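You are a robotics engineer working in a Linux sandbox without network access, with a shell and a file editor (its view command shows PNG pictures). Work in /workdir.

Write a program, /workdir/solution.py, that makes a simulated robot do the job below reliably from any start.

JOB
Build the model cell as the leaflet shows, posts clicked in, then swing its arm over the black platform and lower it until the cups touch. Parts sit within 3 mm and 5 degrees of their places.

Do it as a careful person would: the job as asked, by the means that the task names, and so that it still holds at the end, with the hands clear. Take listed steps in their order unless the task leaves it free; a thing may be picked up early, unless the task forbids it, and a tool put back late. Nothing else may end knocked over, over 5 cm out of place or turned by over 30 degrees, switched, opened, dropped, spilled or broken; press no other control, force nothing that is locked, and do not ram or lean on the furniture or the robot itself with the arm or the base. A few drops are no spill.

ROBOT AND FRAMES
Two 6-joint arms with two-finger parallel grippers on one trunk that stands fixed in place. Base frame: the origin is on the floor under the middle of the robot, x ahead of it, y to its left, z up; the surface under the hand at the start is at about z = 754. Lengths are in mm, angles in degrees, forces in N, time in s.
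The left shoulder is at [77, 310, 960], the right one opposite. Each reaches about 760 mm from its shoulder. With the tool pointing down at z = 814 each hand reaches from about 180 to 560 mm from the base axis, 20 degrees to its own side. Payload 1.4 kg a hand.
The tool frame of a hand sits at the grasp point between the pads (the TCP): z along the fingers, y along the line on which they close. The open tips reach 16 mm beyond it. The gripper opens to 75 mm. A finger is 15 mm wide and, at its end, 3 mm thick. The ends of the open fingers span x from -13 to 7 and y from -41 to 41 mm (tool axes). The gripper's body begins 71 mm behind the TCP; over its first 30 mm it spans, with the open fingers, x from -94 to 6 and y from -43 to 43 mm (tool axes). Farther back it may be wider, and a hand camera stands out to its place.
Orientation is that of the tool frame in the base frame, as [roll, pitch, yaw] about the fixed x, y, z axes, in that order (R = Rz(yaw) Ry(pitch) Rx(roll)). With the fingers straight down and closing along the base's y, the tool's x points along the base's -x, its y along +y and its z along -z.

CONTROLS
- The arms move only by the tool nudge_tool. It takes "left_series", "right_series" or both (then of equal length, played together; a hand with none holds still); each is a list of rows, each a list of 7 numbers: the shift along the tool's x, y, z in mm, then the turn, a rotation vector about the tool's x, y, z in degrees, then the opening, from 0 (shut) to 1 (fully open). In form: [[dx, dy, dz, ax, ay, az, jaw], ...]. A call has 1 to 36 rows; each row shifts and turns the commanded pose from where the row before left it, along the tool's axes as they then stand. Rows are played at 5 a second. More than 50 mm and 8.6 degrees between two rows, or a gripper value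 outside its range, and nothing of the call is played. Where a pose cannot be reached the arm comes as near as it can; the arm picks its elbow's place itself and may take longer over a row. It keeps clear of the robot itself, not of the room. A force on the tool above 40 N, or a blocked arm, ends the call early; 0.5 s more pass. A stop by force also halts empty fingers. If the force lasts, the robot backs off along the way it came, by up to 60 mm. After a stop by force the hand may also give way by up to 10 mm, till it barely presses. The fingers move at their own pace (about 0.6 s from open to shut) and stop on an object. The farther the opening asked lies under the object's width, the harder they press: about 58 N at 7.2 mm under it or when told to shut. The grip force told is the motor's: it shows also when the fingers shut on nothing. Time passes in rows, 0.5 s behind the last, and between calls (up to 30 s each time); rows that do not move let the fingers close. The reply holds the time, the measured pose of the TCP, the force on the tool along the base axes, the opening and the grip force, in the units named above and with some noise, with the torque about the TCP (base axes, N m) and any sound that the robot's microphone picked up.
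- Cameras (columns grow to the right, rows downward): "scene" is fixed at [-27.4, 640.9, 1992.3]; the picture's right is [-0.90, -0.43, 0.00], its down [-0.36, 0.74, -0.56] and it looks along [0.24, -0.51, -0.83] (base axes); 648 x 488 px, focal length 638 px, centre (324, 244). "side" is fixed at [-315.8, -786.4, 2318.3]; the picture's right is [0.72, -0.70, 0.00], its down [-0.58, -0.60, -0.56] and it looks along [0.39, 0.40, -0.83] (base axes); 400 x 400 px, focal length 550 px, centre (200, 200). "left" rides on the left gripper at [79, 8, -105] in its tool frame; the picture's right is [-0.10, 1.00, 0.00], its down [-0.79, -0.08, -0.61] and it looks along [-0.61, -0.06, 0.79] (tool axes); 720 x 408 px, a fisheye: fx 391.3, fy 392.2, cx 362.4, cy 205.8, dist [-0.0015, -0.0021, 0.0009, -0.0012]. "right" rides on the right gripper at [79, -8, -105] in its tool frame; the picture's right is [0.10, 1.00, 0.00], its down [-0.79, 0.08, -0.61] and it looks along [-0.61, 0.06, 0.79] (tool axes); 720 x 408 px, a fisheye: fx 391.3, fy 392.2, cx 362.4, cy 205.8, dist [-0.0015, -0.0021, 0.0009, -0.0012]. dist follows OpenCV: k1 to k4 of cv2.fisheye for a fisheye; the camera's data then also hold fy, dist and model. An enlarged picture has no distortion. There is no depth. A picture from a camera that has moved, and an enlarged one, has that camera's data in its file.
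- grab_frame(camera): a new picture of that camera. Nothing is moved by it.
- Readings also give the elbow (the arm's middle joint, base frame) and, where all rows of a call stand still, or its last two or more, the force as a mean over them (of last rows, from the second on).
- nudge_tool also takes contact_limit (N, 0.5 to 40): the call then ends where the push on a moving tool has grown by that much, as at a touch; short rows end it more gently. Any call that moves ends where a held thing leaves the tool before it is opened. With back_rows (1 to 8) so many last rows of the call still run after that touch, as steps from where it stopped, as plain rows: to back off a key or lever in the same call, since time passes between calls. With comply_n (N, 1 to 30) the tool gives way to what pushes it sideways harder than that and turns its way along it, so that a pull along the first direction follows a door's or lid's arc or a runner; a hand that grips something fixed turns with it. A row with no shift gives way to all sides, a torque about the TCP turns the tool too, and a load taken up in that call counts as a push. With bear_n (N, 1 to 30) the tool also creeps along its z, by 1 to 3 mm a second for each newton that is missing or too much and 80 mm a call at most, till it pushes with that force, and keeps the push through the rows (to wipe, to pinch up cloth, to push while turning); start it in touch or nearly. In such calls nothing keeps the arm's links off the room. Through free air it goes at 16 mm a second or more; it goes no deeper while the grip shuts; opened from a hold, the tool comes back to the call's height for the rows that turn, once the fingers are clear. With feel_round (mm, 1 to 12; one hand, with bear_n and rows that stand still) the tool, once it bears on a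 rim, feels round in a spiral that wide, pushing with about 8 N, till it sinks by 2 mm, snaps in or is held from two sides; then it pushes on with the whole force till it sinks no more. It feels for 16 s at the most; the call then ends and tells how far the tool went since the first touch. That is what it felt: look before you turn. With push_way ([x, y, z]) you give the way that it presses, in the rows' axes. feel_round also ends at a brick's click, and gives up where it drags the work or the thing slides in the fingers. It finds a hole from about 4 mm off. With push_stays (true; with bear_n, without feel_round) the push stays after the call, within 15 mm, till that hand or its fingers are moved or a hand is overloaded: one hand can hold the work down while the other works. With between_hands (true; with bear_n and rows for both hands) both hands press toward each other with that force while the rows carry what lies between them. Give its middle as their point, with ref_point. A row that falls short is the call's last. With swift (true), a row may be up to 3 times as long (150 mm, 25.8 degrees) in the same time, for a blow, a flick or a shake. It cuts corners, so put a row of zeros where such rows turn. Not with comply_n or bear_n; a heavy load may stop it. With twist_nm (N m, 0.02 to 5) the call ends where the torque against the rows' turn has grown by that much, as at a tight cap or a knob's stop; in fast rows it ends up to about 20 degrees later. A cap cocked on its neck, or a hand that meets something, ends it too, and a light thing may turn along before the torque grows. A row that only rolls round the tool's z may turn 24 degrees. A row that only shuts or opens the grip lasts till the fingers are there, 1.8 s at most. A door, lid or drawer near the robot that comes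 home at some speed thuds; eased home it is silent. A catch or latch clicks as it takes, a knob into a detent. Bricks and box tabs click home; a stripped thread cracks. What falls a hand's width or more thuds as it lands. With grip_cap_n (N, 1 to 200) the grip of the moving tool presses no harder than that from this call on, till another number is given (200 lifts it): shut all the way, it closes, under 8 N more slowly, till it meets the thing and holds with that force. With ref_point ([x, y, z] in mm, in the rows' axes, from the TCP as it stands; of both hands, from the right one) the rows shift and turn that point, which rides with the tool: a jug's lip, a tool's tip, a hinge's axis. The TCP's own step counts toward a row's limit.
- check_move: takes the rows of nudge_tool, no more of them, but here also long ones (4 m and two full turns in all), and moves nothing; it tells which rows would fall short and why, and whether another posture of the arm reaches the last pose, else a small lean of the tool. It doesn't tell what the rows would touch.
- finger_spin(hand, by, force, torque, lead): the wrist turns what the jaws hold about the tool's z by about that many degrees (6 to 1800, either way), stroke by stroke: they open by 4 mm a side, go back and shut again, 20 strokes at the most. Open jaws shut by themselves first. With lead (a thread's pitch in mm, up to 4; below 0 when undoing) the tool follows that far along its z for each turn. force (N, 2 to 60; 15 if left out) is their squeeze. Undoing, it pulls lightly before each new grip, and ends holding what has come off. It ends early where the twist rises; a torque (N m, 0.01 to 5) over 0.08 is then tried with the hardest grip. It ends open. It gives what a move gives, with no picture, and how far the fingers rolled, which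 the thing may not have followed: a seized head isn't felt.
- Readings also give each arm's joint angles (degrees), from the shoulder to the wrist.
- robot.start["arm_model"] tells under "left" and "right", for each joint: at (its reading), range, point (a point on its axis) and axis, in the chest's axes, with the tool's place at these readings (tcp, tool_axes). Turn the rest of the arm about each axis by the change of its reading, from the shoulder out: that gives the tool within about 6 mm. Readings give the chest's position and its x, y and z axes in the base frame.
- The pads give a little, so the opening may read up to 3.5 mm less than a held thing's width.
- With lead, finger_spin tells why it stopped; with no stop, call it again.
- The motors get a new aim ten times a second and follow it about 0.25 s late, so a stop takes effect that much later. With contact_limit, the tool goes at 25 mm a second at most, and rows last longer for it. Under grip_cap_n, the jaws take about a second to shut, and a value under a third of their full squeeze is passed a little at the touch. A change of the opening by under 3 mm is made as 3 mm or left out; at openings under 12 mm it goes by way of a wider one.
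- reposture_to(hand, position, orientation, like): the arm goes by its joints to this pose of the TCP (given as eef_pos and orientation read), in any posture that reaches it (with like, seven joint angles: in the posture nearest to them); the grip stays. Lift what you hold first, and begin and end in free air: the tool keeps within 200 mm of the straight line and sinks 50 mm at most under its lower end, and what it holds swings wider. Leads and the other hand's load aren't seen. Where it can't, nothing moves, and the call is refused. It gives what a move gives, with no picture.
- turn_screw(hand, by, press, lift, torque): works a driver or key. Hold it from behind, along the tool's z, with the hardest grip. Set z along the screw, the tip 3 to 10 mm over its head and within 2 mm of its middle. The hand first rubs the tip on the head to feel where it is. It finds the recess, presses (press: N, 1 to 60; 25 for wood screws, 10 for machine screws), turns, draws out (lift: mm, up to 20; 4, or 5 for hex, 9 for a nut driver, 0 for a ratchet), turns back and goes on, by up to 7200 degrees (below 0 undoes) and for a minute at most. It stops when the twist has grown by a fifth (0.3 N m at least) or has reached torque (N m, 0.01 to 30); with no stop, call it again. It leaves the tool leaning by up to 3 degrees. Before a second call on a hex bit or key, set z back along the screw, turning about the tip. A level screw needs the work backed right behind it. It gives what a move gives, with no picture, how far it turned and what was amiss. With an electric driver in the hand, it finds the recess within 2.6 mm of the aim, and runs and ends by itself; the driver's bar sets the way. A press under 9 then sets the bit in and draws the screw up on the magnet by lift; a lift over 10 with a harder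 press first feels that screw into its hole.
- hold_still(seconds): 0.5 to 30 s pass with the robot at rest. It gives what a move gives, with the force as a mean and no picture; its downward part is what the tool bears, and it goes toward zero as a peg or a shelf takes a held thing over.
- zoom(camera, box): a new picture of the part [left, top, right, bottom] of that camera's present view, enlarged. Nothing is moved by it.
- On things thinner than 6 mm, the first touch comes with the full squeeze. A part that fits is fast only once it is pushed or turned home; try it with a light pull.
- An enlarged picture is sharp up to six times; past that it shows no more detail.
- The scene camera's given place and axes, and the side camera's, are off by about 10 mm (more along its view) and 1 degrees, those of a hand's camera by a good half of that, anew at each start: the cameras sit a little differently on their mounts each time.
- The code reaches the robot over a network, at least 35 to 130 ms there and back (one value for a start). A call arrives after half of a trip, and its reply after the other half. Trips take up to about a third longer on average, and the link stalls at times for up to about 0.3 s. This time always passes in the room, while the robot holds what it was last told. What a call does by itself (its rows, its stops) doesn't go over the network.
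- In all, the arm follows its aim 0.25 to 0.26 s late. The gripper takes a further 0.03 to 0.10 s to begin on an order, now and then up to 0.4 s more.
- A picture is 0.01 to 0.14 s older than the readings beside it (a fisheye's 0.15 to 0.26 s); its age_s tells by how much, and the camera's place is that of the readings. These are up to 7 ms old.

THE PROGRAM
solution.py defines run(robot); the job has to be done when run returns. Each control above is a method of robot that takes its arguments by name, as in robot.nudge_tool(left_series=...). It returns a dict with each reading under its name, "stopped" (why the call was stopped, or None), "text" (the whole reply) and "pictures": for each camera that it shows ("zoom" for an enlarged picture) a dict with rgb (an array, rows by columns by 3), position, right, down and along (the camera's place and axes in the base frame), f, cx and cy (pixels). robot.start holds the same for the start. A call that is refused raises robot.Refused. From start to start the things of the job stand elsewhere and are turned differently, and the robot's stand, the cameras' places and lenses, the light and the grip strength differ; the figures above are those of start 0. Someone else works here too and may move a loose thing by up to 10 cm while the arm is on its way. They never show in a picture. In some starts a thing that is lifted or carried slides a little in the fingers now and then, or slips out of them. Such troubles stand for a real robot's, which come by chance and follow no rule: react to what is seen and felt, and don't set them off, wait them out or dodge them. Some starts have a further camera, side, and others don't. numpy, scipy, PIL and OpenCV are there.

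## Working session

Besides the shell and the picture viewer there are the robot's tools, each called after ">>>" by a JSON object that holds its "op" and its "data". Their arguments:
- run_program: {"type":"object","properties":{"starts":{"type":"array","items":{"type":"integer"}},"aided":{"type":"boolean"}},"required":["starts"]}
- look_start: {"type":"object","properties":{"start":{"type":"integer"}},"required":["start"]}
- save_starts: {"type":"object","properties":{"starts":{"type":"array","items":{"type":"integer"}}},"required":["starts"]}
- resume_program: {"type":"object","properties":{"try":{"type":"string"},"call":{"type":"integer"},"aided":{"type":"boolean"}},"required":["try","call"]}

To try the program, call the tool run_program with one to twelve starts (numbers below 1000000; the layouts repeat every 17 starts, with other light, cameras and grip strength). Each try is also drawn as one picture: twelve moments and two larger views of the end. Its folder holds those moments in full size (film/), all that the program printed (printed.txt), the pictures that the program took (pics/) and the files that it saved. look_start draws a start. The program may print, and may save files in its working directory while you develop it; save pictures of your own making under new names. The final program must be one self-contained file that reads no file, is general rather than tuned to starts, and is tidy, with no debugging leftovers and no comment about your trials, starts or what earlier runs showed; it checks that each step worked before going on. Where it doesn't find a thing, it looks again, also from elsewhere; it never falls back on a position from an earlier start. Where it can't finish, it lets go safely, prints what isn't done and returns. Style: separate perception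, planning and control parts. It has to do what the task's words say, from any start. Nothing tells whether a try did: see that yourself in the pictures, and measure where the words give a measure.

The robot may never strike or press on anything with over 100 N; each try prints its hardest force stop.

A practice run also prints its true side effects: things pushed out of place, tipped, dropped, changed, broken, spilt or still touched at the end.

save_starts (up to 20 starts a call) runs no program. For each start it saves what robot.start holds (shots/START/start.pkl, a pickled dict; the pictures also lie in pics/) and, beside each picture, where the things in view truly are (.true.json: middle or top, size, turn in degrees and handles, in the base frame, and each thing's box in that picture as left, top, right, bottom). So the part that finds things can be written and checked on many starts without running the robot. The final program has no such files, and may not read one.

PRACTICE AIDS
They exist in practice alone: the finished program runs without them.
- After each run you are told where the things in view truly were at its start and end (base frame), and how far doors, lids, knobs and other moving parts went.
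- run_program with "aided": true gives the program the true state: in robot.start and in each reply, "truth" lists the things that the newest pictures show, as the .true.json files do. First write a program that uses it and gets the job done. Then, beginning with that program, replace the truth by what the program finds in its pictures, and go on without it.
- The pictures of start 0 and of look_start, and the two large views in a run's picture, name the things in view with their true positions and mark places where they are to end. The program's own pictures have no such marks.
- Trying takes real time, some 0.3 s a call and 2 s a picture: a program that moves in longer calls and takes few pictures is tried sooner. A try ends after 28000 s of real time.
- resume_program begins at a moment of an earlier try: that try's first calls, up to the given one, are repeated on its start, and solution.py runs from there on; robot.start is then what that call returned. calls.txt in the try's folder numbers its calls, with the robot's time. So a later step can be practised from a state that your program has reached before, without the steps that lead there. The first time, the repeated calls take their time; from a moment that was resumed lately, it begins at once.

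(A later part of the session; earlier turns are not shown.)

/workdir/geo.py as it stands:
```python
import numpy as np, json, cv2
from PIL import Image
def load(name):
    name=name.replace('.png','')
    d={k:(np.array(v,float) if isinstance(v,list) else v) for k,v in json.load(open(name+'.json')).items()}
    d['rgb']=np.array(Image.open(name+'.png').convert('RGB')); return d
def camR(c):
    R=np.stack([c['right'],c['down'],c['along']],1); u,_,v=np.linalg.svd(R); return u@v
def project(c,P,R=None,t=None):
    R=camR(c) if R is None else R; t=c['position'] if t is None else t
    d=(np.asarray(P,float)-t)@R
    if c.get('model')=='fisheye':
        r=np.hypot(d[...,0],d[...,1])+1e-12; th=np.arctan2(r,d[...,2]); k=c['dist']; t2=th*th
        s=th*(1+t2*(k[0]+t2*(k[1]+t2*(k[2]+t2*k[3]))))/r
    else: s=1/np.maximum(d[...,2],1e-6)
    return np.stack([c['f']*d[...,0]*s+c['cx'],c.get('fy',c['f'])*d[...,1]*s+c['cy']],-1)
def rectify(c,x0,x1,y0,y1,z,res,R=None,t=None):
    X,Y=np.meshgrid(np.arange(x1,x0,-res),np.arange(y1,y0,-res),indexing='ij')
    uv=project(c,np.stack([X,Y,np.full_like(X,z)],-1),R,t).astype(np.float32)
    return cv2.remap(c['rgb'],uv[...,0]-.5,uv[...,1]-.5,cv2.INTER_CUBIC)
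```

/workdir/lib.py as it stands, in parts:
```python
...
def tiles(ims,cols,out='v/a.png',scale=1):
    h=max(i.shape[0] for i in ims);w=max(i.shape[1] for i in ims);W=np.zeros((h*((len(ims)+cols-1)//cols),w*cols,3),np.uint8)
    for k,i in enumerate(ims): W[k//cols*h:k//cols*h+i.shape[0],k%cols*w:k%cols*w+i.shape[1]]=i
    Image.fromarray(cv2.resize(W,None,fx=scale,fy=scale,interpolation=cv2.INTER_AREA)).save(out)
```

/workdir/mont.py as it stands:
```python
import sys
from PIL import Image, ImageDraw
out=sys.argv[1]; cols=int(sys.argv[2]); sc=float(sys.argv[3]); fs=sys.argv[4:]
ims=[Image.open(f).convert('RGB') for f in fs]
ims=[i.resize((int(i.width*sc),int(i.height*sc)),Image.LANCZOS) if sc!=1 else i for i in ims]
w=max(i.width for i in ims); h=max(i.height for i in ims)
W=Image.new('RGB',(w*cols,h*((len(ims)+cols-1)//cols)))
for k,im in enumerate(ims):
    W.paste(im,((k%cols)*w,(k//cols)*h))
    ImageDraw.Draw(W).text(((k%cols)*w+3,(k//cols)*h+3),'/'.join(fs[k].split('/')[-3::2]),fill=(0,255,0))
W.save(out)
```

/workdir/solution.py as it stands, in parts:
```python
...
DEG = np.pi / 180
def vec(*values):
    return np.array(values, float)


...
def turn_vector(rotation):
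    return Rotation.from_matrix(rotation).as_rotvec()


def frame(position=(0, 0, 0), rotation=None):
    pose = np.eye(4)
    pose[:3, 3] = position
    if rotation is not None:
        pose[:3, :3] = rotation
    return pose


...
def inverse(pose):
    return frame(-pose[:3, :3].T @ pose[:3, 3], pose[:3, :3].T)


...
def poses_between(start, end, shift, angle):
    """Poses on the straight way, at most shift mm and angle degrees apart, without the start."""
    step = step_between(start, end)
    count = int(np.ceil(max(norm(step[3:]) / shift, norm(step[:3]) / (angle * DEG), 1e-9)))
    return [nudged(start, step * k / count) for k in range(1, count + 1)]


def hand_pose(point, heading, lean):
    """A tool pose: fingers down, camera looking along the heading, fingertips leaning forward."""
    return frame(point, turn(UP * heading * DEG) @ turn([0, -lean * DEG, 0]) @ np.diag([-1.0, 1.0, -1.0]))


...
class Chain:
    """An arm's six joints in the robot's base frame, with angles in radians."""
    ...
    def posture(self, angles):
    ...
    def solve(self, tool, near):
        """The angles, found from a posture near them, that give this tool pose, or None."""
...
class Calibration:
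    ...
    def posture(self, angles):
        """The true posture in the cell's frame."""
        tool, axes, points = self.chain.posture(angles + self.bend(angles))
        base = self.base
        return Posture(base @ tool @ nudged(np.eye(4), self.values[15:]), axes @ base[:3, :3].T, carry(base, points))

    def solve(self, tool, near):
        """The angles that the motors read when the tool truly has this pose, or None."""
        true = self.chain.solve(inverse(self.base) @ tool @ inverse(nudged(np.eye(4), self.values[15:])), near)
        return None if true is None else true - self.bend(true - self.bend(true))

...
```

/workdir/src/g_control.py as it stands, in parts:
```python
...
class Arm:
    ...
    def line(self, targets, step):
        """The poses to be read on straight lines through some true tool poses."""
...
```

```bash
cd /workdir && cut -c1-190 runs/008_start1/out.txt | head -130; ls runs/008_start1
```

```text
   1.9 c0   plate ('sh 0.97 n 280', 'rot', array([ 0.48,  0.15, -0.37]), 'tcp', array([5.65, 7.67, 1.58])) t0.2
   2.1 c0   plate ('sh 0.93 n 363', 'rot', array([-0.52,  0.1 ,  0.36]), 'tcp', array([-6.62, -5.88,  5.69])) t0.2
   2.6 c0   plate ('sh 0.97 n 263', 'rot', array([-0.1 , -4.51, -1.45]), 'tcp', array([-7.04,  7.93,  1.12])) t0.2
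   3.0 c0   plate ('sh 1.00 n 230', 'rot', array([-0.37, -0.61, -0.79]), 'tcp', array([-5.36,  2.79, -0.92])) t0.2
   3.8 c0  stock [('ch', -96.0, 324.0), ('ch', 128.0, 368.0), ('ch', 120.0, 224.0), ('po', 48.0, 352.0), ('po', 48.0, 252.0), ('po', 48.0, 304.0), ('pl', -72.0, -300.0)] t0.7
   6.9 c0   route 2 clear 76..70 q [ 21.   2. 109.  63.  89.  -1.] t0.0
  14.9 c1    play r 5  p[-145.5 -131.7  190.4] h21 l5 err [-0.5  0.4 -0. ] F [ 0.  0. -0.] w 74.9 
  16.1 c2   plate ('sh 1.00 n 329', 'rot', array([ 0.15, -0.03,  0.09]), 'tcp', array([-0.85, -0.25,  1.79])) t0.1
  16.1 c2   route 2 clear 70..62 q [ 15.  12. 110.  54.  87. -38.] t0.0
  18.3 c3    play r 7  p[ -96.7 -166.7  140.9] h52 l5 err [-0.3  0.3  1.3] F [-1. -0. -0.] w 74.9 
  19.3 c4   plate ('sh 0.99 n 160', 'rot', array([ 0.21, -0.29, -0.01]), 'tcp', array([ 0.08,  0.68, -0.15])) t0.0
  19.3 c4   route 2 clear 63..51 q [ 33.   0. 129.  38. 104.  46.] t0.0
  22.9 c5    play r 13  p[-150.4  -83.2  117.8] h-16 l19 err [-0.6  1.2 -1.6] F [2. 1. 0.] w 74.9 
  24.1 c6   plate ('sh 0.99 n 311', 'rot', array([ 0.25,  0.34, -0.25]), 'tcp', array([ 0.24, -1.53, -0.92])) t0.1
  24.1 c6   route 2 clear 50..72 q [ -8.  -1. 113.  64.  88. -19.] t0.0
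  26.9 c7    play r 9  p[-150.3 -266.4  190.7] h10 l5 err [-0.9  0.2  0.3] F [-1.  1. -0.] w 74.9 
  27.9 c8   plate ('sh 0.99 n 348', 'rot', array([ 0.38, -0.09,  0.  ]), 'tcp', array([ 0.05, -0.9 ,  0.23])) t0.1
  28.0 c8   route 2 clear 73..82 q [-45.  -0. 108.  63.  88. -10.] t0.0
  30.4 c9    play r 9  p[-197.9 -415.1  207.8] h-35 l11 err [-3.2  1.  -1.3] F [-1.  1. -0.] w 74.9 
  30.5 c9   route 2 clear 112..82 q [40. 24. 85. 70. 92.  2.] t0.0
  34.3 c10    play l 16  p[-131.6  158.1  190.7] h-40 l5 err [-1.9 -0.4  0.3] F [-1.  0. -1.] w 74.9 
  35.9 c11   plate ('sh 0.99 n 189', 'rot', array([0.68, 0.29, 0.04]), 'tcp', array([ 2.38, -7.14, -9.  ])) t0.4
  36.0 c11   route 2 clear 73..67 q [ 48.  15. 112.  42. 106.  46.] t0.0
  38.5 c12    play l 8  p[-151.6  124.   117.5] h-2 l20 err [ 1.7  0.7 -1.9] F [ 1.  1. -0.] w 74.9 
  39.8 c13   plate ('sh 0.99 n 354', 'rot', array([ 0.01, -0.09,  0.01]), 'tcp', array([-0.51,  1.63, -0.6 ])) t0.2
  39.8 c13   route 2 clear 67..55 q [ 36.  31.  85.  64.  89. -35.] t0.0
  43.3 c14    play l 14  p[-78.2 167.4 141.9] h-73 l5 err [-0.9  0.6  2.3] F [-2. -1. -1.] w 74.9 
  44.3 c15   plate ('sh 1.00 n 276', 'rot', array([ 0.07,  0.04, -0.09]), 'tcp', array([-0.48, -0.62, -0.56])) t0.1
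  44.3 c15   route 2 clear 54..87 q [ 18.   6. 106.  67.  91. -16.] t0.0
  46.8 c16    play l 8  p[-133.2  302.6  188.8] h-35 l5 err [ 0.9 -0.1 -1.5] F [ 1. -1. -1.] w 74.9 
  48.0 c17   plate ('sh 1.00 n 196', 'rot', array([-0.04,  0.04, -0.  ]), 'tcp', array([ 0.11, -0.5 ,  0.04])) t0.0
  48.0 c17   route 2 clear 88..82 q [-44.   0. 109.  64.  91.  -7.] t0.0
  51.1 c18    play l 13  p[-211.6  564.7  205. ] h35 l10 err [-3.5 -1.7  0.3] F [-0. -0. -1.] w 74.9 
  56.9 c20  stock [('ch', -96.0, 324.0), ('ch', 120.0, 220.0), ('ch', 132.0, 368.0), ('po', 44.0, 244.0), ('po', 44.0, 348.0), ('po', 48.0, 300.0), ('pl', -68.0, -296.0)] t4.2
  74.9 c20  plan cheese [-96. 324.   1.] (188, 'left', 0, -30, 75) t5.1
  92.3 c21    play l 0  p[-211.4  565.   205.5] h35 l10 err [0. 0. 0.] F [-0. -0. -0.] w 74.9 
  92.4 c21   route 2 clear 81..40 q [ 13.  23. 110.  50.  92. -16.] t0.0
  95.7 c22    play l 13  p[-100.   328.5   86.9] h-30 l0 err [0.6 1.8 2.4] F [-0.  0.  1.] w 74.9 
  96.8 c23   plate ('sh 0.97 n 124', 'rot', array([-0.13, -0.07,  0.08]), 'tcp', array([0.42, 0.4 , 0.54])) t0.1
  96.9 c23   measure cheese [-96.08 326.18   2.27] h0.0 tilt [ 0. -0.] x [0. 0. 0.] [-0.1  2.2  1.3] sh 0.96 n 130 t0.0
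  96.9 c23   measure cheese [-96.09 326.19   2.29] h0.0 tilt [ 0. -0.] x [0. 0. 0.] [-0.1 -1.8  1.3] sh 0.96 n 130 t0.0
  97.0 c23  stock [('ch', -96.0, 326.0), ('ch', 120.0, 220.0), ('ch', 132.0, 368.0), ('po', 44.0, 244.0), ('po', 44.0, 348.0), ('po', 48.0, 300.0), ('pl', -68.0, -296.0)] t0.0
  98.9 c24    play l 4  p[-100.7  329.5   47.7] h-30 l-0 err [-0.   0.7  0.1] F [-0.  1.  0.] w 74.9 
  99.9 c25   plate ('sh 0.90 n 75', 'rot', array([-0.11,  0.03,  0.05]), 'tcp', array([-0.33,  0.38,  0.24])) t0.1
 100.0 c25   measure cheese [-96.38 326.42   2.38] h0.0 tilt [ 0. -0.] x [-0. -0. -0.] [-0.3  0.2  0.1] sh 1.00 n 140 t0.0
 101.7 c26    play l 4  p[-99.7 329.1   9.8] h-30 l-0 err [1.4 0.  0. ] F [1. 0. 0.] w 74.9 
 102.8 c27    play l 1  p[-100.6  329.1    6.8] h-30 l-0 err [0.4 0.  1. ] F [-0.  0.  0.] w 74.9 
 103.9 c28    play l 1  p[-101.4  329.5    5.2] h-30 l0 err [-0.5  0.4 -0.6] F [ 0. -1.  0.] w 74.9 
 105.0 c29    play l 1  p[-101.7  329.     4.8] h-30 l-0 err [-0.8 -0.1 -0.9] F [-0.  1.  1.] w 74.9 
 106.4 c30    play l 1  p[-100.4  328.7    5.5] h-30 l0 err [ 0.6 -0.4 -0.3] F [-1. -1. -0.] w 74.9 
 107.6 c31    play l 1  p[-101.3  329.1    4.8] h-30 l-0 err [-0.3  0.  -0.9] F [ 1.  0. -1.] w 74.9 
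 109.8 c32    play l 0  p[-101.3  330.     4.9] h-30 l-0 err [0. 0. 0.] F [-0.  0.  1.] w 49.9 
 112.9 c33    play l 5  p[-102.9  329.7   52.4] h-30 l-0 err [-1.7 -0.3 -2.5] F [ 0.  1. -1.] w 49.9 
 113.0 c33   route 2 clear 43..30 q [ 34.  38.  97.  49.  92. 110.] t0.1
 121.5 c34    play l 19  p[-76.1 115.5  50. ] h75 l0 err [1.1 1.1 2.4] F [ 0.  1. -0.] w 49.9 
 122.6 c35   plate ('sh 1.00 n 84', 'rot', array([ 0.09, -0.2 , -0.03]), 'tcp', array([1.33, 0.19, 0.25])) t0.0
 122.6 c35   measure cheese [-73.77 121.98  47.12] h74.9 tilt [-0.7  0. ] x [-0.  -0.1 -0. ] [-0.8  0.2 -0.5] sh 0.76 n 105 t0.0
 126.2 c36    play l 4  p[-76.5 112.2  26.8] h75 l0 err [ 0.4 -1.9  0.9] F [ 0.  1. -0.] w 49.9 
 128.5 c37    play l 1  p[-77.  113.   24.9] h75 l-0 err [-0.1 -1.1 -1. ] F [ 0. -1.  1.] w 49.9 
 130.8 c38    play l 1  p[-78.3 115.1  22.8] h75 l-0 err [-1.5  1.  -3.2] F [ 1. -0. -1.] w 49.9 
 133.1 c39    play l 1  p[-77.  114.6  25.3] h75 l-0 err [-0.2  0.4 -0.7] F [-1. -0. -2.] w 49.9 
 134.1 c40   plate ('sh 0.94 n 75', 'rot', array([ 0.2 ,  0.05, -0.13]), 'tcp', array([-0.73, -1.61,  0.12])) t0.0
 134.1 c40   measure cheese [-77.04 119.03  22.4 ] h75.0 tilt [ 0.3 -0.1] x [-0. -0.  0.] [-0.1 -0.2  0.2] sh 0.65 n 91 t0.0
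 136.5 c41    play l 1  p[-75.6 113.5  27.3] h75 l-0 err [ 0.4 -1.6  1.4] F [-0.  1. -2.] w 49.9 
 138.8 c42    play l 1  p[-75.4 116.   26. ] h75 l-0 err [0.5 0.8 0.1] F [ 1. -2. -1.] w 49.9 
 140.0 c43   plate ('sh 0.93 n 75', 'rot', array([ 0.12,  0.05, -0.09]), 'tcp', array([-0.19, -0.84,  0.19])) t0.0
 140.0 c43   measure cheese [-75.01 121.14  23.03] h75.0 tilt [-0.2  0.2] x [-0.  -0.1  0. ] [ 0.  0. -0.] sh 0.70 n 97 t0.0
 141.2 c44   plate ('sh 0.94 n 75', 'rot', array([ 0.12,  0.04, -0.09]), 'tcp', array([-0.27, -0.85,  0.17])) t0.0
 141.3 c44   measure cheese [-74.97 121.17  23.02] h75.0 tilt [-0.3  0.2] x [-0.  -0.1  0. ] [ 0.  0. -0.] sh 0.70 n 97 t0.0
 144.1 c45    play l 1  p[-74.8 114.6  23. ] h75 l-0 err [ 1.3 -0.6  4.3] F [-1. -1.  0.] w 49.9 
 147.1 c46    play l 1  p[-75.3 114.7  19. ] h75 l-0 err [ 0.7 -0.5  0.4] F [-0.  0.  1.] w 49.9 
 149.4 c47    play l 1  p[-74.9 115.   19.1] h75 l-1 err [ 1.1 -0.2  0.4] F [-1.  0.  2.] w 49.9 
 151.8 c48    play l 1  p[-75.2 114.8  19.1] h75 l-1 err [ 0.8 -0.4  0.4] F [ 0. -1.  0.] w 49.9 
 154.6 c49    play l 1  p[-75.5 114.4  19. ] h75 l-0 err [ 0.5 -0.8  0.3] F [0. 1. 2.] w 49.9 
 155.7 c50   plate ('sh 1.00 n 84', 'rot', array([ 0.19, -0.1 , -0.05]), 'tcp', array([ 0.29,  0.17, -0.01])) t0.0
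 155.7 c50   measure cheese [-74.37 120.63  16.11] h75.1 tilt [-0.1  0.1] x [ 0. -0.  0.] [0. 0. 0.] sh 0.62 n 86 t0.0
 158.3 c51    play l 1  p[-75.8 114.6  18.9] h75 l-0 err [0.7 0.1 0.3] F [ 1. -1.  2.] w 49.9 
 160.5 c52    play l 1  p[-75.8 114.6  18.9] h75 l-0 err [0.7 0.1 0.3] F [ 1. -0.  2.] w 49.9 
 162.7 c53    play l 1  p[-76.  114.5  19. ] h75 l-0 err [ 0.5 -0.   0.4] F [-1.  1.  2.] w 49.9 
 165.1 c54    play l 1  p[-76.  114.4  19. ] h75 l-0 err [ 0.5 -0.1  0.4] F [-0.  1.  2.] w 49.9 
 167.7 c55    play l 1  p[-76.  114.4  18.9] h75 l-0 err [ 0.5 -0.1  0.3] F [1. 0. 2.] w 49.9 
 168.8 c56   plate ('sh 0.99 n 83', 'rot', array([ 0.15, -0.08, -0.  ]), 'tcp', array([0.34, 0.07, 0.15])) t0.0
 168.8 c56   measure cheese [-74.48 120.5   16.06] h75.0 tilt [-0.2 -0. ] x [-0. -0.  0.] [-0.  0. -0.] sh 0.63 n 87 t0.0
 171.3 c57    play l 1  p[-75.9 114.5  19. ] h75 l-0 err [0.6 0.1 0.3] F [0. 2. 3.] w 49.9 
 173.6 c58    play l 1  p[-75.8 114.5  19.1] h75 l-0 err [0.7 0.1 0.4] F [ 1. -1.  3.] w 49.9 
 175.8 c59    play l 1  p[-76.1 114.4  19.1] h75 l-0 err [0.4 0.  0.4] F [-1.  1.  3.] w 49.9 
 178.3 c60    play l 1  p[-76.1 114.3  19.1] h75 l-0 err [ 0.4 -0.1  0.4] F [1. 1. 3.] w 49.9 
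 181.2 c61    play l 1  p[-76.7 113.5  19.1] h75 l-1 err [-0.2 -0.9  0.4] F [ 1. -1.  2.] w 49.9 
 182.2 c62   plate ('sh 1.00 n 83', 'rot', array([ 0.16, -0.11, -0.  ]), 'tcp', array([0.45, 0.1 , 0.16])) t0.0
 182.2 c62   measure cheese [-75.1  119.59  16.13] h74.8 tilt [0.  0.3] x [-0. -0. -0.] [ 0.   0.1 -0.1] sh 0.65 n 90 t0.0
 183.8 c63    play l 0  p[-78.2 114.4  16.4] h75 l-0 err [0. 0. 0.] F [-0.  1.  1.] w 57.9 
 185.0 c64    play l 0  p[-84.2 116.6  17.3] h74 l-0 err [0. 0. 0.] F [-1.  2.  4.] w 74.9 
 186.8 c65    play l 4  p[-84.6 115.9  59.1] h74 l-0 err [-0.5 -0.7 -8.2] F [ 0. -0.  0.] w 74.9 
 187.7 c66   plate ('sh 0.99 n 91', 'rot', array([ 0.08,  0.01, -0.03]), 'tcp', array([ 0.31, -0.32,  0.05])) t0.0
 187.8 c66   measure cheese [-75.19 119.5   16.42] h0.0 tilt [0. 0.] x [-0.  0.  0.] [-0.1 -0.1  1.4] sh 0.86 n 121 t0.0
 191.0 c66  plan cheese [120. 220.   1.] (149, 'left', 20, 15, 0) t3.2
 194.7 c67    play l 0  p[-84.5 115.7  59.2] h74 l-0 err [0. 0. 0.] F [ 0. -0. -1.] w 74.9 
 195.3 c67   route 4 clear 14..22 q [ 20.  57.  53.  57. 103.  34.] t0.6
 200.2 c68    play l 17  p[102.5 214.6  89.4] h15 l20 err [ 1.8 -0.3  5.1] F [-0.  1.  1.] w 74.9 
 201.1 c69   plate None t0.0
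 201.2 c69   measure cheese [121.22 224.01   3.31] h-0.0 tilt [-0. -0.] x [ 0. -0. -0.] [1.2 4.  2.3] sh 0.95 n 131 t0.0
 201.2 c69   measure cheese [121.26 224.02   3.28] h-0.0 tilt [-0. -0.] x [ 0. -0. -0.] [-2.7  0.   2.3] sh 0.95 n 131 t0.0
 201.2 c69  stock [('ch', 121.0, 224.0), ('ch', 132.0, 368.0), ('po', 44.0, 244.0), ('po', 44.0, 348.0), ('po', 48.0, 300.0), ('pl', -68.0, -296.0)] t0.0
 203.1 c70    play l 4  p[106.9 219.5  48. ] h15 l20 err [-1.5 -1.  -1.1] F [ 0.  0. -0.] w 74.9 
 204.2 c71   plate ('sh 1.00 n 21', 'rot', array([ 0.13,  0.34, -0.02]), 'tcp', array([-1.47,  0.28, -2.7 ])) t0.0
 204.3 c71   measure cheese [118.86 224.47   0.94] h-0.0 tilt [ 0. -0.] x [0. 0. 0.] [-2.4  0.5 -2.4] sh 0.89 n 123 t0.0
 206.3 c72    play l 4  p[113.  224.2  10.5] h15 l20 err [0.5 1.4 1.2] F [-0. -0.  1.] w 74.9 
 207.7 c73    play l 1  p[113.9 222.9   6.6] h15 l20 err [ 0.8 -0.   1.3] F [-1.  0. -0.] w 74.9 
 208.9 c74    play l 1  p[112.3 222.9   3.7] h15 l20 err [-0.8 -0.  -1.6] F [0. 1. 1.] w 74.9 
 210.1 c75    play l 1  p[112.9 223.    4. ] h15 l20 err [-0.2  0.1 -1.3] F [0. 0. 1.] w 74.9 
 211.2 c76    play l 1  p[112.6 223.4   3.9] h15 l20 err [-0.5  0.5 -1.3] F [-0.  0.  1.] w 74.9 
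 212.7 c77    play l 1  p[112.4 223.    3.9] h15 l20 err [-0.7  0.1 -1.3] F [-1.  0. -0.] w 74.9 
 215.6 c78    play l 0  p[113.  223.2   5.8] h15 l20 err [0. 0. 0.] F [-0.  0.  0.] w 49.3 
 219.5 c79    play l 6  p[110.5 222.9  48. ] h15 l19 err [-2.6 -0.2 -7.6] F [-0.  1. -1.] w 49.3 
 219.9 c79   route 3 clear 21..29 q [ 41.  30. 100.  38. 104.  41.] t0.3
 225.6 c80    play l 13  p[-78.4 119.6  79.3] h1 l20 err [ 2.7 -0.7 -0.6] F [ 1. -1. -0.] w 49.3 
 226.7 c81   plate ('sh 0.99 n 133', 'rot', array([-0.03,  0.  ,  0.05]), 'tcp', array([ 0.22,  0.4 , -0.43])) t0.0
 226.7 c81   measure cheese [-72.03 120.1   73.95] h0.5 tilt [-0.6 -0.3] x [0.1 0.  0. ] [ 0.5  0.3 -0.3] sh 0.58 n 79 t0.0
 229.8 c82    play l 3  p[-81.2 119.5  62.6] h0 l20 err [ 0.6 -0.1  3.9] F [ 1. -0. -0.] w 49.3 
 232.2 c83    play l 1  p[-82.8 120.5  57. ] h0 l19 err [-1.1  0.9 -1.5] F [-1.  0. -0.] w 49.3 
 234.4 c84    play l 1  p[-80.8 118.4  59.6] h0 l20 err [ 0.9 -1.2  1.1] F [-0.  2. -1.] w 49.3 
 236.3 c85    play l 1  p[-81.8 120.   57.9] h0 l20 err [-0.1  0.4 -0.6] F [-0. -1.  0.] w 49.3 
 237.5 c86   plate ('sh 1.00 n 137', 'rot', array([-0.05,  0.02, -0.04]), 'tcp', array([-0.61, -0.03, -0.52])) t0.1
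 237.5 c86   measure cheese [-76.45 119.99  53.  ] h-0.0 tilt [ 0.1 -0.1] x [-0.  0. -0.] [-0.7  0.1  0.3] sh 0.51 n 70 t0.0
 239.1 c87   plate ('sh 1.00 n 137', 'rot', array([-0.04,  0.01, -0.04]), 'tcp', array([-0.45, -0.03, -0.45])) t0.1
 239.1 c87   measure cheese [-76.71 120.05  53.09] h-0.0 tilt [ 0.1 -0. ] x [-0. -0.  0.] [-0.3  0.1  0.1] sh 0.50 n 68 t0.0
 241.6 c88    play l 1  p[-80.1 119.6  52.2] h0 l20 err [-0.  -0.2  1.1] F [-1. -1.  1.] w 49.3 
 243.9 c89    play l 1  p[-80.  119.3  51.2] h-0 l20 err [ 0.1 -0.5  0.1] F [ 0.  1. -0.] w 49.3 
 246.5 c90    play l 1  p[-80.7 120.   50.3] h0 l20 err [-0.6  0.3 -0.8] F [ 0. -1.  1.] w 49.3 
 248.7 c91    play l 1  p[-80.4 119.8  50.7] h0 l19 err [-0.3 -0.  -0.3] F [-1.  1. -1.] w 49.3 
calls.txt
film
film.png
fit_023.jpg
fit_025.jpg
fit_035.jpg
fit_040.jpg
fit_043.jpg
fit_044.jpg
fit_050.jpg
fit_056.jpg
fit_062.jpg
fit_066.jpg
fit_069.jpg
fit_071.jpg
fit_081.jpg
fit_086.jpg
fit_087.jpg
fit_093.jpg
fit_097.jpg
fit_100.jpg
fit_102.jpg
fit_112.jpg
fit_118.jpg
fit_119.jpg
fit_125.jpg
fit_131.jpg
fit_137.jpg
fit_140.jpg
fit_144.jpg
out.txt
pics
printed.txt
rec.pkl
solution.py
```

View /workdir/runs/008_start1/film.png

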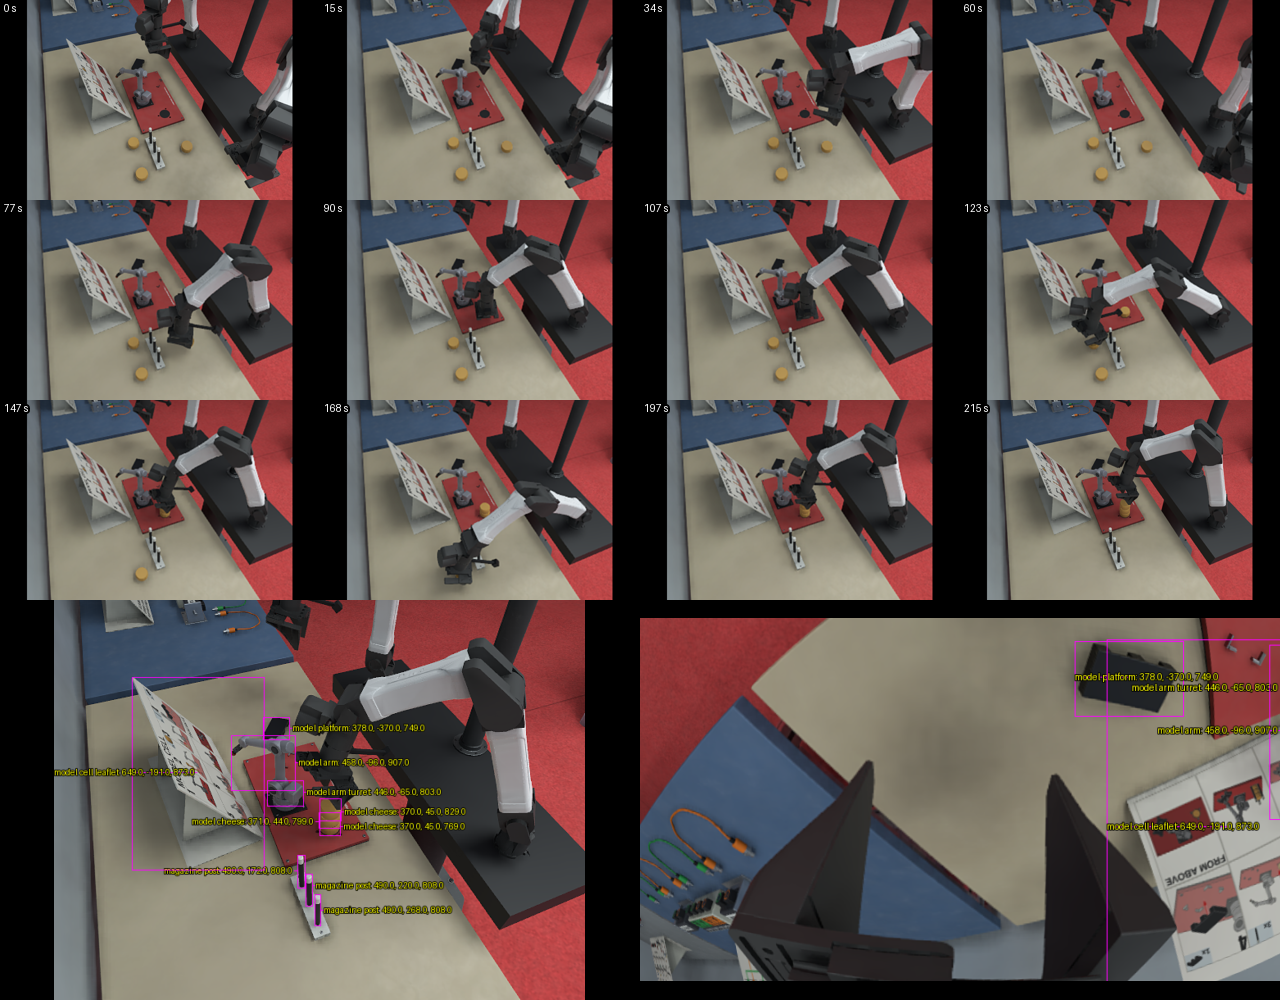

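```bash
cd /workdir && cat src/[a-y]_*.py > solution.py && cat >> solution.py <<'EOF'

import pickle
def run(robot):
    side='left'
    ch=Chain(robot.start['arm_model'][side],vec(0,0,960)); rng=np.random.default_rng(1)
    def pose(r): return frame(r[side+'_eef_pos'],Rotation.from_euler('xyz',r[side+'_orientation'],degrees=True).as_matrix())
    C=pose(robot.start); log=[]; qc=ch.solve(C,ch.home)
    def go(qs,rest=2):
        nonlocal C,qc
        P=[C]
        for q in qs: P+=poses_between(P[-1],ch.posture(q).tool,30,6)
        rows=[[*s[:3,3].tolist(),*(turn_vector(s[:3,:3])/DEG).tolist(),1.0] for s in (inverse(a)@b for a,b in zip(P,P[1:]))]+[[0,0,0,0,0,0,1.0]]*rest
        r=robot.nudge_tool(left_series=rows); C=P[-1]; qc=qs[-1]
        log.append((qc,ch.solve(pose(r),qc),r['left_force'],r['time_s']))
    q0=ch.solve(hand_pose(vec(350,120,900),-10,10),ch.home); go(list(np.linspace(qc,q0,5)[1:]))
    go([q0],5)
    for k in range(70):
        s=rng.choice([.05,.1,.2,.4,1.0])*DEG*vec(1,1,1,2,2,2)
        go([qc+s*rng.normal(size=6)-0.1*(qc-q0)])
        if k%10==9: go([qc],5)
    pickle.dump(log,open('log.pkl','wb'))
EOF
```

```text
(no output)
```

>>> {"op": "run_program", "data": {"starts": [1,9], "aided": true}}

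```text
start 1: the program ran to its end; ended at 101 s after 79 calls; force stops 0; side effects: none; picture: runs/009_start1/film.png
truly, at the start (base frame, mm): model platform middle [378.0, -370.0, 749.0], turned -37.0 degrees; model cheese middle [349.0, 251.0, 755.0], turned -124.0 degrees; model cheese middle [564.0, 147.0, 755.0], turned 50.0 degrees; model cheese middle [575.0, 295.0, 755.0], turned -65.0 degrees; magazine post middle [490.0, 268.0, 808.0], turned -90.0 degrees; magazine post middle [490.0, 220.0, 808.0], turned -90.0 degrees; magazine post middle [490.0, 172.0, 808.0], turned -90.0 degrees; model arm middle [458.0, -96.0, 907.0], turned to 35.0 degrees (shut -6.0, open 40.0); model arm turret middle [446.0, -65.0, 803.0], turned to 70.0 degrees (shut -25.0, open 85.0); model cell leaflet middle [649.0, -191.0, 873.0], turned -84.0 degrees
truly, at the end (base frame, mm): model platform middle [378.0, -370.0, 749.0], turned -37.0 degrees; model cheese middle [349.0, 251.0, 755.0], turned -124.0 degrees; model cheese middle [564.0, 147.0, 755.0], turned 50.0 degrees; model cheese middle [575.0, 295.0, 755.0], turned -65.0 degrees; magazine post middle [490.0, 268.0, 808.0], turned -90.0 degrees; magazine post middle [490.0, 220.0, 808.0], turned -90.0 degrees; magazine post middle [490.0, 172.0, 808.0], turned -90.0 degrees; model arm middle [458.0, -96.0, 907.0], turned to 35.0 degrees (shut -6.0, open 40.0); model arm turret middle [446.0, -65.0, 803.0], turned to 70.0 degrees (shut -25.0, open 85.0); model cell leaflet middle [649.0, -191.0, 873.0], turned -84.0 degrees
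truly, parts that move: model arm turns from -6 (shut) to 40 (open) degrees: 35 at the start, 35 to 35 on the way, 35 at the end; model arm turret turns from -25 (shut) to 85 (open) degrees: 70 at the start, 70 to 70 on the way, 70 at the end

start 9: the program ran to its end; ended at 101 s after 79 calls; force stops 0; side effects: none; picture: runs/009_start9/film.png
truly, at the start (base frame, mm): model platform middle [358.0, -409.0, 749.0], turned 46.0 degrees; model cheese middle [568.0, 231.0, 755.0], turned 18.0 degrees; model cheese middle [395.0, 167.0, 755.0], turned -136.0 degrees; model cheese middle [296.0, 110.0, 755.0], turned 142.0 degrees; magazine post middle [490.0, 218.0, 808.0], turned -90.0 degrees; magazine post middle [490.0, 170.0, 808.0], turned -90.0 degrees; magazine post middle [490.0, 122.0, 808.0], turned -90.0 degrees; model arm middle [458.0, -146.0, 907.0], turned to 35.0 degrees (shut -6.0, open 40.0); model arm turret middle [446.0, -115.0, 803.0], turned to 70.0 degrees (shut -25.0, open 85.0); model cell leaflet middle [733.0, -100.0, 873.0], turned -87.0 degrees
truly, at the end (base frame, mm): model platform middle [358.0, -409.0, 749.0], turned 46.0 degrees; model cheese middle [568.0, 231.0, 755.0], turned 18.0 degrees; model cheese middle [395.0, 167.0, 755.0], turned -136.0 degrees; model cheese middle [296.0, 110.0, 755.0], turned 142.0 degrees; magazine post middle [490.0, 218.0, 808.0], turned -90.0 degrees; magazine post middle [490.0, 170.0, 808.0], turned -90.0 degrees; magazine post middle [490.0, 122.0, 808.0], turned -90.0 degrees; model arm middle [458.0, -146.0, 907.0], turned to 35.0 degrees (shut -6.0, open 40.0); model arm turret middle [446.0, -115.0, 803.0], turned to 70.0 degrees (shut -25.0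, open 85.0); model cell leaflet middle [733.0, -100.0, 873.0], turned -87.0 degrees
truly, parts that move: model arm turns from -6 (shut) to 40 (open) degrees: 35 at the start, 35 to 35 on the way, 35 at the end; model arm turret turns from -25 (shut) to 85 (open) degrees: 70 at the start, 70 to 70 on the way, 70 at the end
```

```bash
cd /workdir && cat > t11.py <<'EOF'
from lib import *
ims=[]
for s in (1,9):
    L=pickle.load(open(f'runs/009_start{s}/log.pkl','rb')); C=np.array([l[0] for l in L])/DEG; M=np.array([l[1] for l in L])/DEG; E=C-M; D=np.diff(C,axis=0)
    for j in range(6):
        im=np.full((300,300,3),255,np.uint8); cv2.line(im,(150,0),(150,300),(200,200,200)); cv2.line(im,(0,150),(300,150),(200,200,200))
        for y in (-.4,-.2,.2,.4): cv2.line(im,(0,int(150-y*250)),(300,int(150-y*250)),(230,230,230))
        for k in range(len(D)):
            u=D[k,j]+E[k,j]-np.median(E[:,j])
            cv2.circle(im,(int(150+np.clip(u,-1.4,1.4)*100),int(150-(E[k+1,j]-np.median(E[:,j]))*250)),2,(255,0,0) if abs(D[k,j])>1e-9 else (0,0,255),-1)
        ims.append(im)
    print('median',np.median(E,0),'std',E.std(0))
    if s==1:
        for k in range(20): print(D[k].round(2),'moved',(M[k+1]-M[k]).round(2),'e',E[k+1].round(2))
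tiles(ims,6)
EOF
python3 t11.py
```

```text
median [-0.05 -0.04 -0.01 -0.02  0.    0.03] std [0.13 0.2  0.21 0.22 0.18 0.15]
[0. 0. 0. 0. 0. 0.] moved [-0.01  0.02 -0.02  0.01 -0.   -0.01] e [ 0.14 -0.11  0.28 -0.33  0.14  0.43]
[ 0.16  0.07 -0.26  0.36  0.18 -0.21] moved [ 0.04 -0.01  0.02 -0.    0.01  0.04] e [ 0.26 -0.03  0.    0.03  0.31  0.17]
[ 0.1   0.07  0.08 -0.02  0.2  -0.27] moved [ 0.13  0.03 -0.07  0.03  0.27 -0.26] e [ 0.23  0.01  0.16 -0.03  0.24  0.16]
[-0.12  0.11  0.03 -0.15 -0.35 -0.05] moved [-0.04  0.05 -0.02 -0.02  0.01  0.06] e [ 0.15  0.06  0.21 -0.15 -0.12  0.05]
[-0.01 -0.13  0.53  0.79 -2.17 -1.46] moved [-0.   -0.02  0.53  0.57 -2.1  -1.32] e [ 0.14 -0.05  0.21  0.07 -0.2  -0.09]
[-0.06  0.01 -0.02  0.33 -0.01  0.12] moved [ 0.03 -0.06  0.09  0.29  0.    0.04] e [ 0.06  0.02  0.1   0.11 -0.2  -0.  ]
[ 0.4   0.12  0.1  -0.34 -0.44  0.25] moved [ 0.41 -0.02  0.33 -0.43 -0.36  0.1 ] e [ 0.05  0.16 -0.13  0.2  -0.29  0.15]
[-0.29 -0.16 -0.06 -0.47  0.22  0.2 ] moved [-0.25  0.16 -0.13 -0.34  0.04  0.24] e [ 0.01 -0.16 -0.06  0.07 -0.1   0.11]
[-0.   -0.21  0.2   0.66  0.49 -0.51] moved [-0.01 -0.11  0.07  0.64  0.15 -0.48] e [ 0.01 -0.25  0.06  0.1   0.24  0.08]
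[-0.12  0.19 -0.27  0.25  0.18 -0.31] moved [-0.04  0.07 -0.09  0.21  0.25 -0.04] e [-0.06 -0.13 -0.12  0.13  0.18 -0.19]
[-0.32  0.05  0.24 -2.1  -2.04  0.62] moved [-0.23 -0.1   0.04 -1.88 -1.61  0.29] e [-0.15  0.02  0.08 -0.09 -0.25  0.14]
[0. 0. 0. 0. 0. 0.] moved [ 0.1   0.05 -0.05  0.03  0.09 -0.  ] e [-0.25 -0.04  0.13 -0.12 -0.35  0.15]
[ 0.07  0.14 -0.39  0.17  0.86  0.04] moved [-0.06  0.26 -0.46  0.24  0.47  0.33] e [-0.11 -0.15  0.2  -0.19  0.05 -0.14]
[-0.06  0.05  0.01  0.23  0.22 -0.14] moved [-0.08  0.01 -0.02  0.   -0.01 -0.08] e [-0.09 -0.11  0.23  0.04  0.28 -0.2 ]
[-0.06  0.13  0.02 -0.62 -0.21  0.52] moved [-0.02 -0.09  0.27 -0.8   0.07  0.34] e [-0.13  0.11 -0.02  0.21 -0.   -0.01]
[ 0.71 -0.68 -0.02  0.98  1.22  1.87] moved [ 0.49 -0.01 -0.15  1.33  1.03  1.72] e [ 0.09 -0.56  0.11 -0.14  0.19  0.14]
[-0.06 -0.03  0.19 -0.91  0.11 -0.06] moved [-0.05 -0.32  0.13 -0.89 -0.   -0.02] e [ 0.09 -0.27  0.18 -0.16  0.31  0.11]
[-0.18  0.06 -0.1   0.26  0.13  0.07] moved [-0.1   0.06 -0.07  0.25  0.34  0.01] e [ 0.01 -0.27  0.14 -0.15  0.1   0.16]
[ 0.02 -0.07 -0.18  0.41  0.12 -0.21] moved [ 0.05 -0.09  0.1  -0.01 -0.01 -0.05] e [-0.01 -0.24 -0.14  0.27  0.23  0.01]
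[-0.    0.01  0.08  0.02  0.13 -0.19] moved [ 0.11 -0.01 -0.03  0.18  0.36 -0.08] e [-0.13 -0.22 -0.03  0.12  0.   -0.1 ]
median [ 0.05  0.04 -0.07  0.02  0.02  0.02] std [0.11 0.19 0.17 0.19 0.21 0.15]
```

View /workdir/v/a.png

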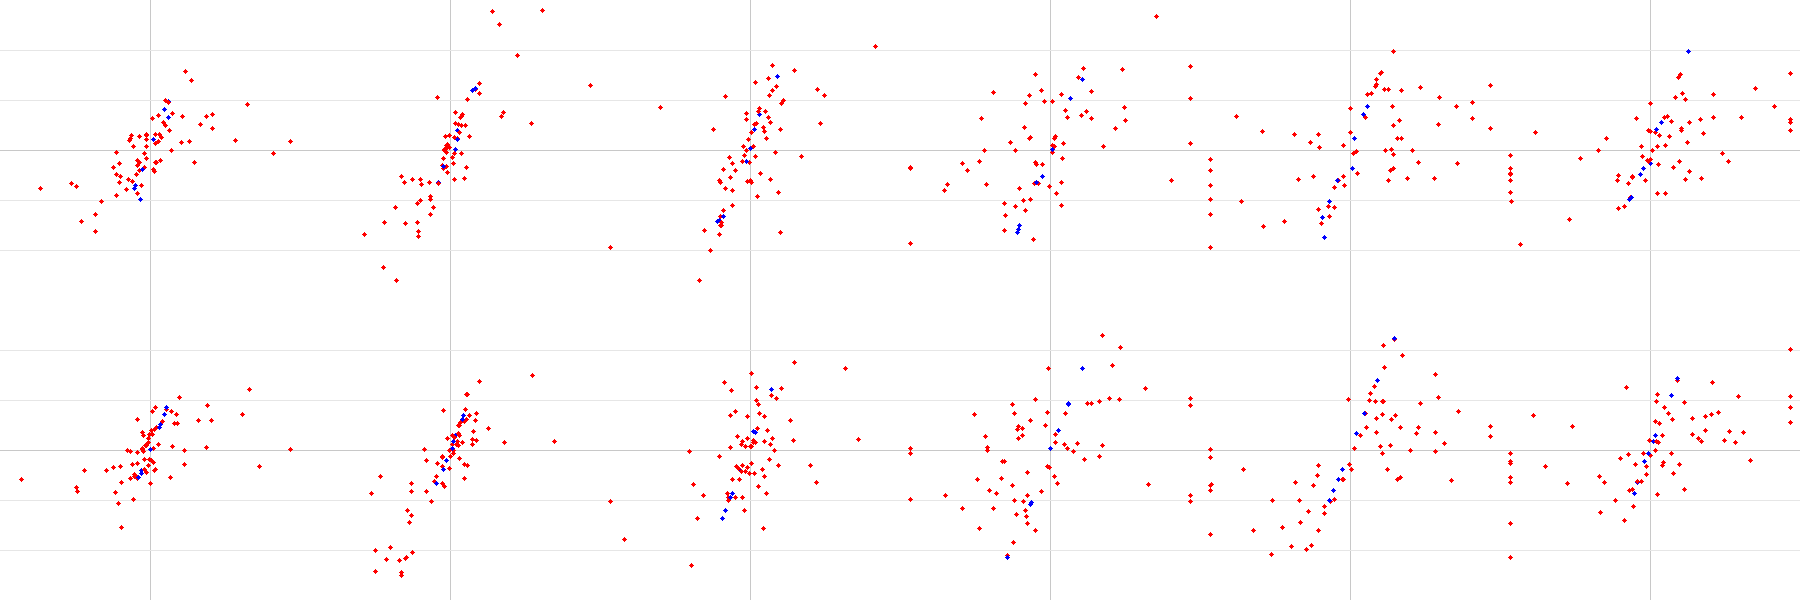

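```bash
cd /workdir && tail -25 runs/007_start10/solution.py | cut -c1-220; tail -32 runs/007_start10/out.txt | cut -c1-220
```

```text
    L.go([330,330,860],toolR(0,0),still=2)
    for j in (1,.68,.16,0):
        L.jaw=j; L.go(L.p,still=4)
        robot.grab_frame(camera='left')
        robot.zoom(camera='left',box=[220,120,500,300])
    L.go([400,200,930],toolR(-20,10),still=2)
    rng=np.random.default_rng(0)
    P=np.array([400,60,900.]);Rr=toolR(-20,10)
    print('unidirectional')
    for i in range(8):
        d=rng.uniform(-1.5,1.5,3)
        rows=L.rows(P+d+[3,6,15],Rr,8)+L.rows(P+d+[0,0,8],Rr,4)+L.rows(P+d,Rr,3)+[[0,0,0,0,0,0,0]]*2
        L.last=robot.nudge_tool(left_series=rows); pm,Rm=L.meas()
        print(np.round(d,1),np.round(pm-L.p,1),np.round(Rot.from_matrix(Rm@L.R.T).as_rotvec(degrees=True),1),L.last['left_force'],L.last['left_joint angles'])
    print('descend')
    for i in range(8): L.go(L.p+[0,0,-2],still=2)
    print('wait')
    for i in range(3): L.go(L.p,still=10)
    print('lateral')
    for i in range(10): L.go(L.p+[.3,.45,0],still=2)
    for i in range(10): L.go(L.p-[.3,.45,0],still=2)
    print('radial')
    for i in range(10): L.go(L.p+[.45,-.3,0],still=2)
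    for i in range(10): L.go(L.p-[.45,-.3,0],still=2)
    sys.stdout.close(); sys.stdout=sys.__stdout__
left cmd [401.9  65.  884.4] err [-2.  -0.9 -0.2] [-0.3 -0.1  0.1] F [0.1, -0.4, 0.3] q [34.2, 33.9, 0.0, 81.4, 54.8, 92.3, 14.1] w 0.0 None []
left cmd [401.6  64.6 884.4] err [-1.6 -0.5 -0.3] [-0.3 -0.1  0.1] F [-1.0, -0.8, 0.5] q [34.2, 33.9, 0.0, 81.4, 54.8, 92.3, 14.1] w 0.0 None []
left cmd [401.3  64.1 884.4] err [-2.1  0.1 -0.7] [-0.1  0.  -0. ] F [-0.1, 0.1, 0.3] q [34.3, 33.9, 0.0, 81.6, 54.8, 92.4, 14.1] w 0.0 None []
left cmd [401.   63.7 884.4] err [-1.8  0.5 -0.6] [-0.1  0.  -0. ] F [0.6, -0.8, 0.6] q [34.3, 33.9, 0.0, 81.6, 54.8, 92.4, 14.1] w 0.0 None []
left cmd [400.7  63.2 884.4] err [-1.8  0.6 -0.7] [-0.1  0.  -0. ] F [-0.3, 0.9, 0.5] q [34.4, 33.9, 0.0, 81.6, 54.8, 92.4, 14.1] w 0.0 None []
left cmd [400.4  62.8 884.4] err [-1.8  0.9 -0.8] [-0.1  0.  -0.1] F [-0.5, 0.7, -0.1] q [34.4, 33.9, 0.0, 81.6, 54.8, 92.4, 14.1] w 0.0 None []
left cmd [400.1  62.3 884.4] err [-1.5  1.4 -0.8] [-0.1  0.  -0.1] F [-1.0, 0.2, 0.1] q [34.4, 33.9, 0.0, 81.6, 54.8, 92.4, 14.1] w 0.0 None []
left cmd [399.8  61.9 884.4] err [-1.3  1.3 -0.9] [-0.1  0.  -0.1] F [-0.6, 0.4, -0.3] q [34.5, 33.9, 0.0, 81.6, 54.8, 92.4, 14.2] w 0.0 None []
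left cmd [399.5  61.4 884.4] err [-1.4  1.1 -0.7] [-0.1 -0.1 -0. ] F [0.6, -0.3, 0.0] q [34.5, 33.9, 0.0, 81.6, 54.8, 92.4, 14.3] w 0.0 None []
left cmd [399.2  61.  884.4] err [-1.1  1.5 -0.8] [-0.1  0.  -0. ] F [1.1, -0.9, 0.1] q [34.5, 33.9, 0.0, 81.6, 54.8, 92.4, 14.3] w 0.0 None []
left cmd [398.9  60.5 884.4] err [-1.1  1.5 -0.8] [-0.2  0.1 -0. ] F [-0.7, 0.5, -0.3] q [34.6, 33.9, 0.0, 81.6, 54.8, 92.4, 14.3] w 0.0 None []
radial
left cmd [399.3  60.2 884.4] err [-0.6  1.2 -0.7] [-0.2 -0.  -0. ] F [-1.7, 0.1, 0.6] q [34.6, 34.1, 0.0, 81.3, 54.8, 92.4, 14.3] w 0.0 None []
left cmd [399.8  59.9 884.4] err [-1.1  1.5 -0.7] [-0.2 -0.  -0. ] F [-0.2, 0.1, 0.4] q [34.6, 34.1, 0.0, 81.3, 54.8, 92.4, 14.3] w 0.0 None []
left cmd [400.2  59.6 884.4] err [-0.5  1.3 -0.6] [-0.3 -0.1 -0. ] F [-0.3, 1.0, -0.2] q [34.6, 34.3, 0.0, 80.8, 54.9, 92.4, 14.3] w 0.0 None []
left cmd [400.7  59.3 884.4] err [-1.   1.5 -0.6] [-0.3 -0.1 -0. ] F [-0.1, 1.4, -0.2] q [34.6, 34.3, 0.0, 80.8, 54.9, 92.4, 14.3] w 0.0 None []
left cmd [401.1  59.  884.4] err [-1.5  1.  -0.6] [-0.3 -0.1 -0. ] F [-1.1, 1.3, -0.4] q [34.7, 34.4, 0.0, 80.7, 55.0, 92.4, 14.4] w 0.0 None []
left cmd [401.6  58.7 884.4] err [-0.8  1.  -0.6] [-0.3 -0.1 -0. ] F [-0.9, 0.6, -0.8] q [34.6, 34.6, 0.0, 80.4, 55.1, 92.4, 14.4] w 0.0 None []
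left cmd [402.   58.4 884.4] err [-0.4  0.7 -0.2] [-0.3 -0.1 -0. ] F [-0.8, 1.2, -0.7] q [34.6, 34.8, 0.0, 80.0, 55.2, 92.4, 14.4] w 0.0 None []
left cmd [402.5  58.1 884.4] err [ 0.   0.5 -0. ] [-0.3 -0.1 -0. ] F [-0.7, 1.0, -0.8] q [34.6, 35.1, 0.0, 79.5, 55.4, 92.4, 14.4] w 0.0 None []
left cmd [402.9  57.8 884.4] err [-1.  -0.1 -0. ] [-0.3 -0.1 -0. ] F [-0.6, 0.0, -0.4] q [34.8, 35.1, 0.0, 79.5, 55.4, 92.4, 14.5] w 0.0 None []
left cmd [403.4  57.5 884.4] err [-1.5  0.2 -0. ] [-0.3 -0.1 -0. ] F [-0.5, 0.4, 0.0] q [34.8, 35.1, 0.0, 79.5, 55.4, 92.4, 14.5] w 0.0 None []
left cmd [402.9  57.8 884.4] err [-1.  -0.1 -0.1] [-0.3 -0.1 -0. ] F [-0.1, 0.6, 1.0] q [34.8, 35.1, 0.0, 79.5, 55.4, 92.4, 14.5] w 0.0 None []
left cmd [402.5  58.1 884.4] err [-0.9 -0.1 -0.6] [-0.2 -0.  -0. ] F [0.8, -0.3, 0.0] q [34.7, 35.1, 0.0, 79.7, 55.4, 92.4, 14.5] w 0.0 None []
left cmd [402.   58.4 884.4] err [-0.6 -0.7 -0.6] [-0.2 -0.  -0. ] F [0.5, 0.0, -0.1] q [34.8, 35.1, 0.0, 79.7, 55.4, 92.4, 14.5] w 0.0 None []
left cmd [401.6  58.7 884.4] err [-0.8 -0.  -1.5] [-0.2  0.1 -0. ] F [1.3, 0.1, 0.9] q [34.7, 35.1, 0.0, 79.9, 55.4, 92.4, 14.5] w 0.0 None []
left cmd [401.1  59.  884.4] err [-0.2  0.1 -2. ] [-0.2  0.1  0.1] F [0.9, -0.3, 0.0] q [34.7, 35.1, 0.0, 80.0, 55.2, 92.4, 14.5] w 0.0 None []
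left cmd [400.7  59.3 884.4] err [ 0.3 -0.1 -2.1] [-0.2  0.1  0.1] F [0.3, -0.3, 0.5] q [34.7, 35.1, 0.0, 80.0, 55.3, 92.4, 14.5] w 0.0 None []
left cmd [400.2  59.6 884.4] err [ 0.8 -0.4 -2.1] [-0.2  0.1  0.1] F [-0.4, -0.7, -0.2] q [34.7, 35.1, 0.0, 80.0, 55.3, 92.4, 14.5] w 0.0 None []
left cmd [399.8  59.9 884.4] err [-0.4  0.2 -3.5] [0.  0.3 0.1] F [1.1, 0.5, 0.7] q [34.7, 34.9, 0.0, 80.5, 55.1, 92.4, 14.5] w 0.0 None []
left cmd [399.3  60.2 884.4] err [-1.2  0.9 -3.5] [ 0.   0.4 -0. ] F [0.8, -1.2, 0.4] q [34.7, 34.7, 0.0, 81.0, 55.0, 92.4, 14.5] w 0.0 None []
left cmd [398.9  60.5 884.4] err [-0.8  0.6 -3.5] [ 0.   0.4 -0. ] F [0.7, -0.4, 0.2] q [34.7, 34.7, 0.0, 81.0, 55.0, 92.4, 14.5] w 0.0 None []
```

```bash
cd /workdir && python3 mont.py v/a.png 2 0.66 runs/008_start1/fit_{025,056,066,097,137,144}.jpg
```

```text
(no output)
```

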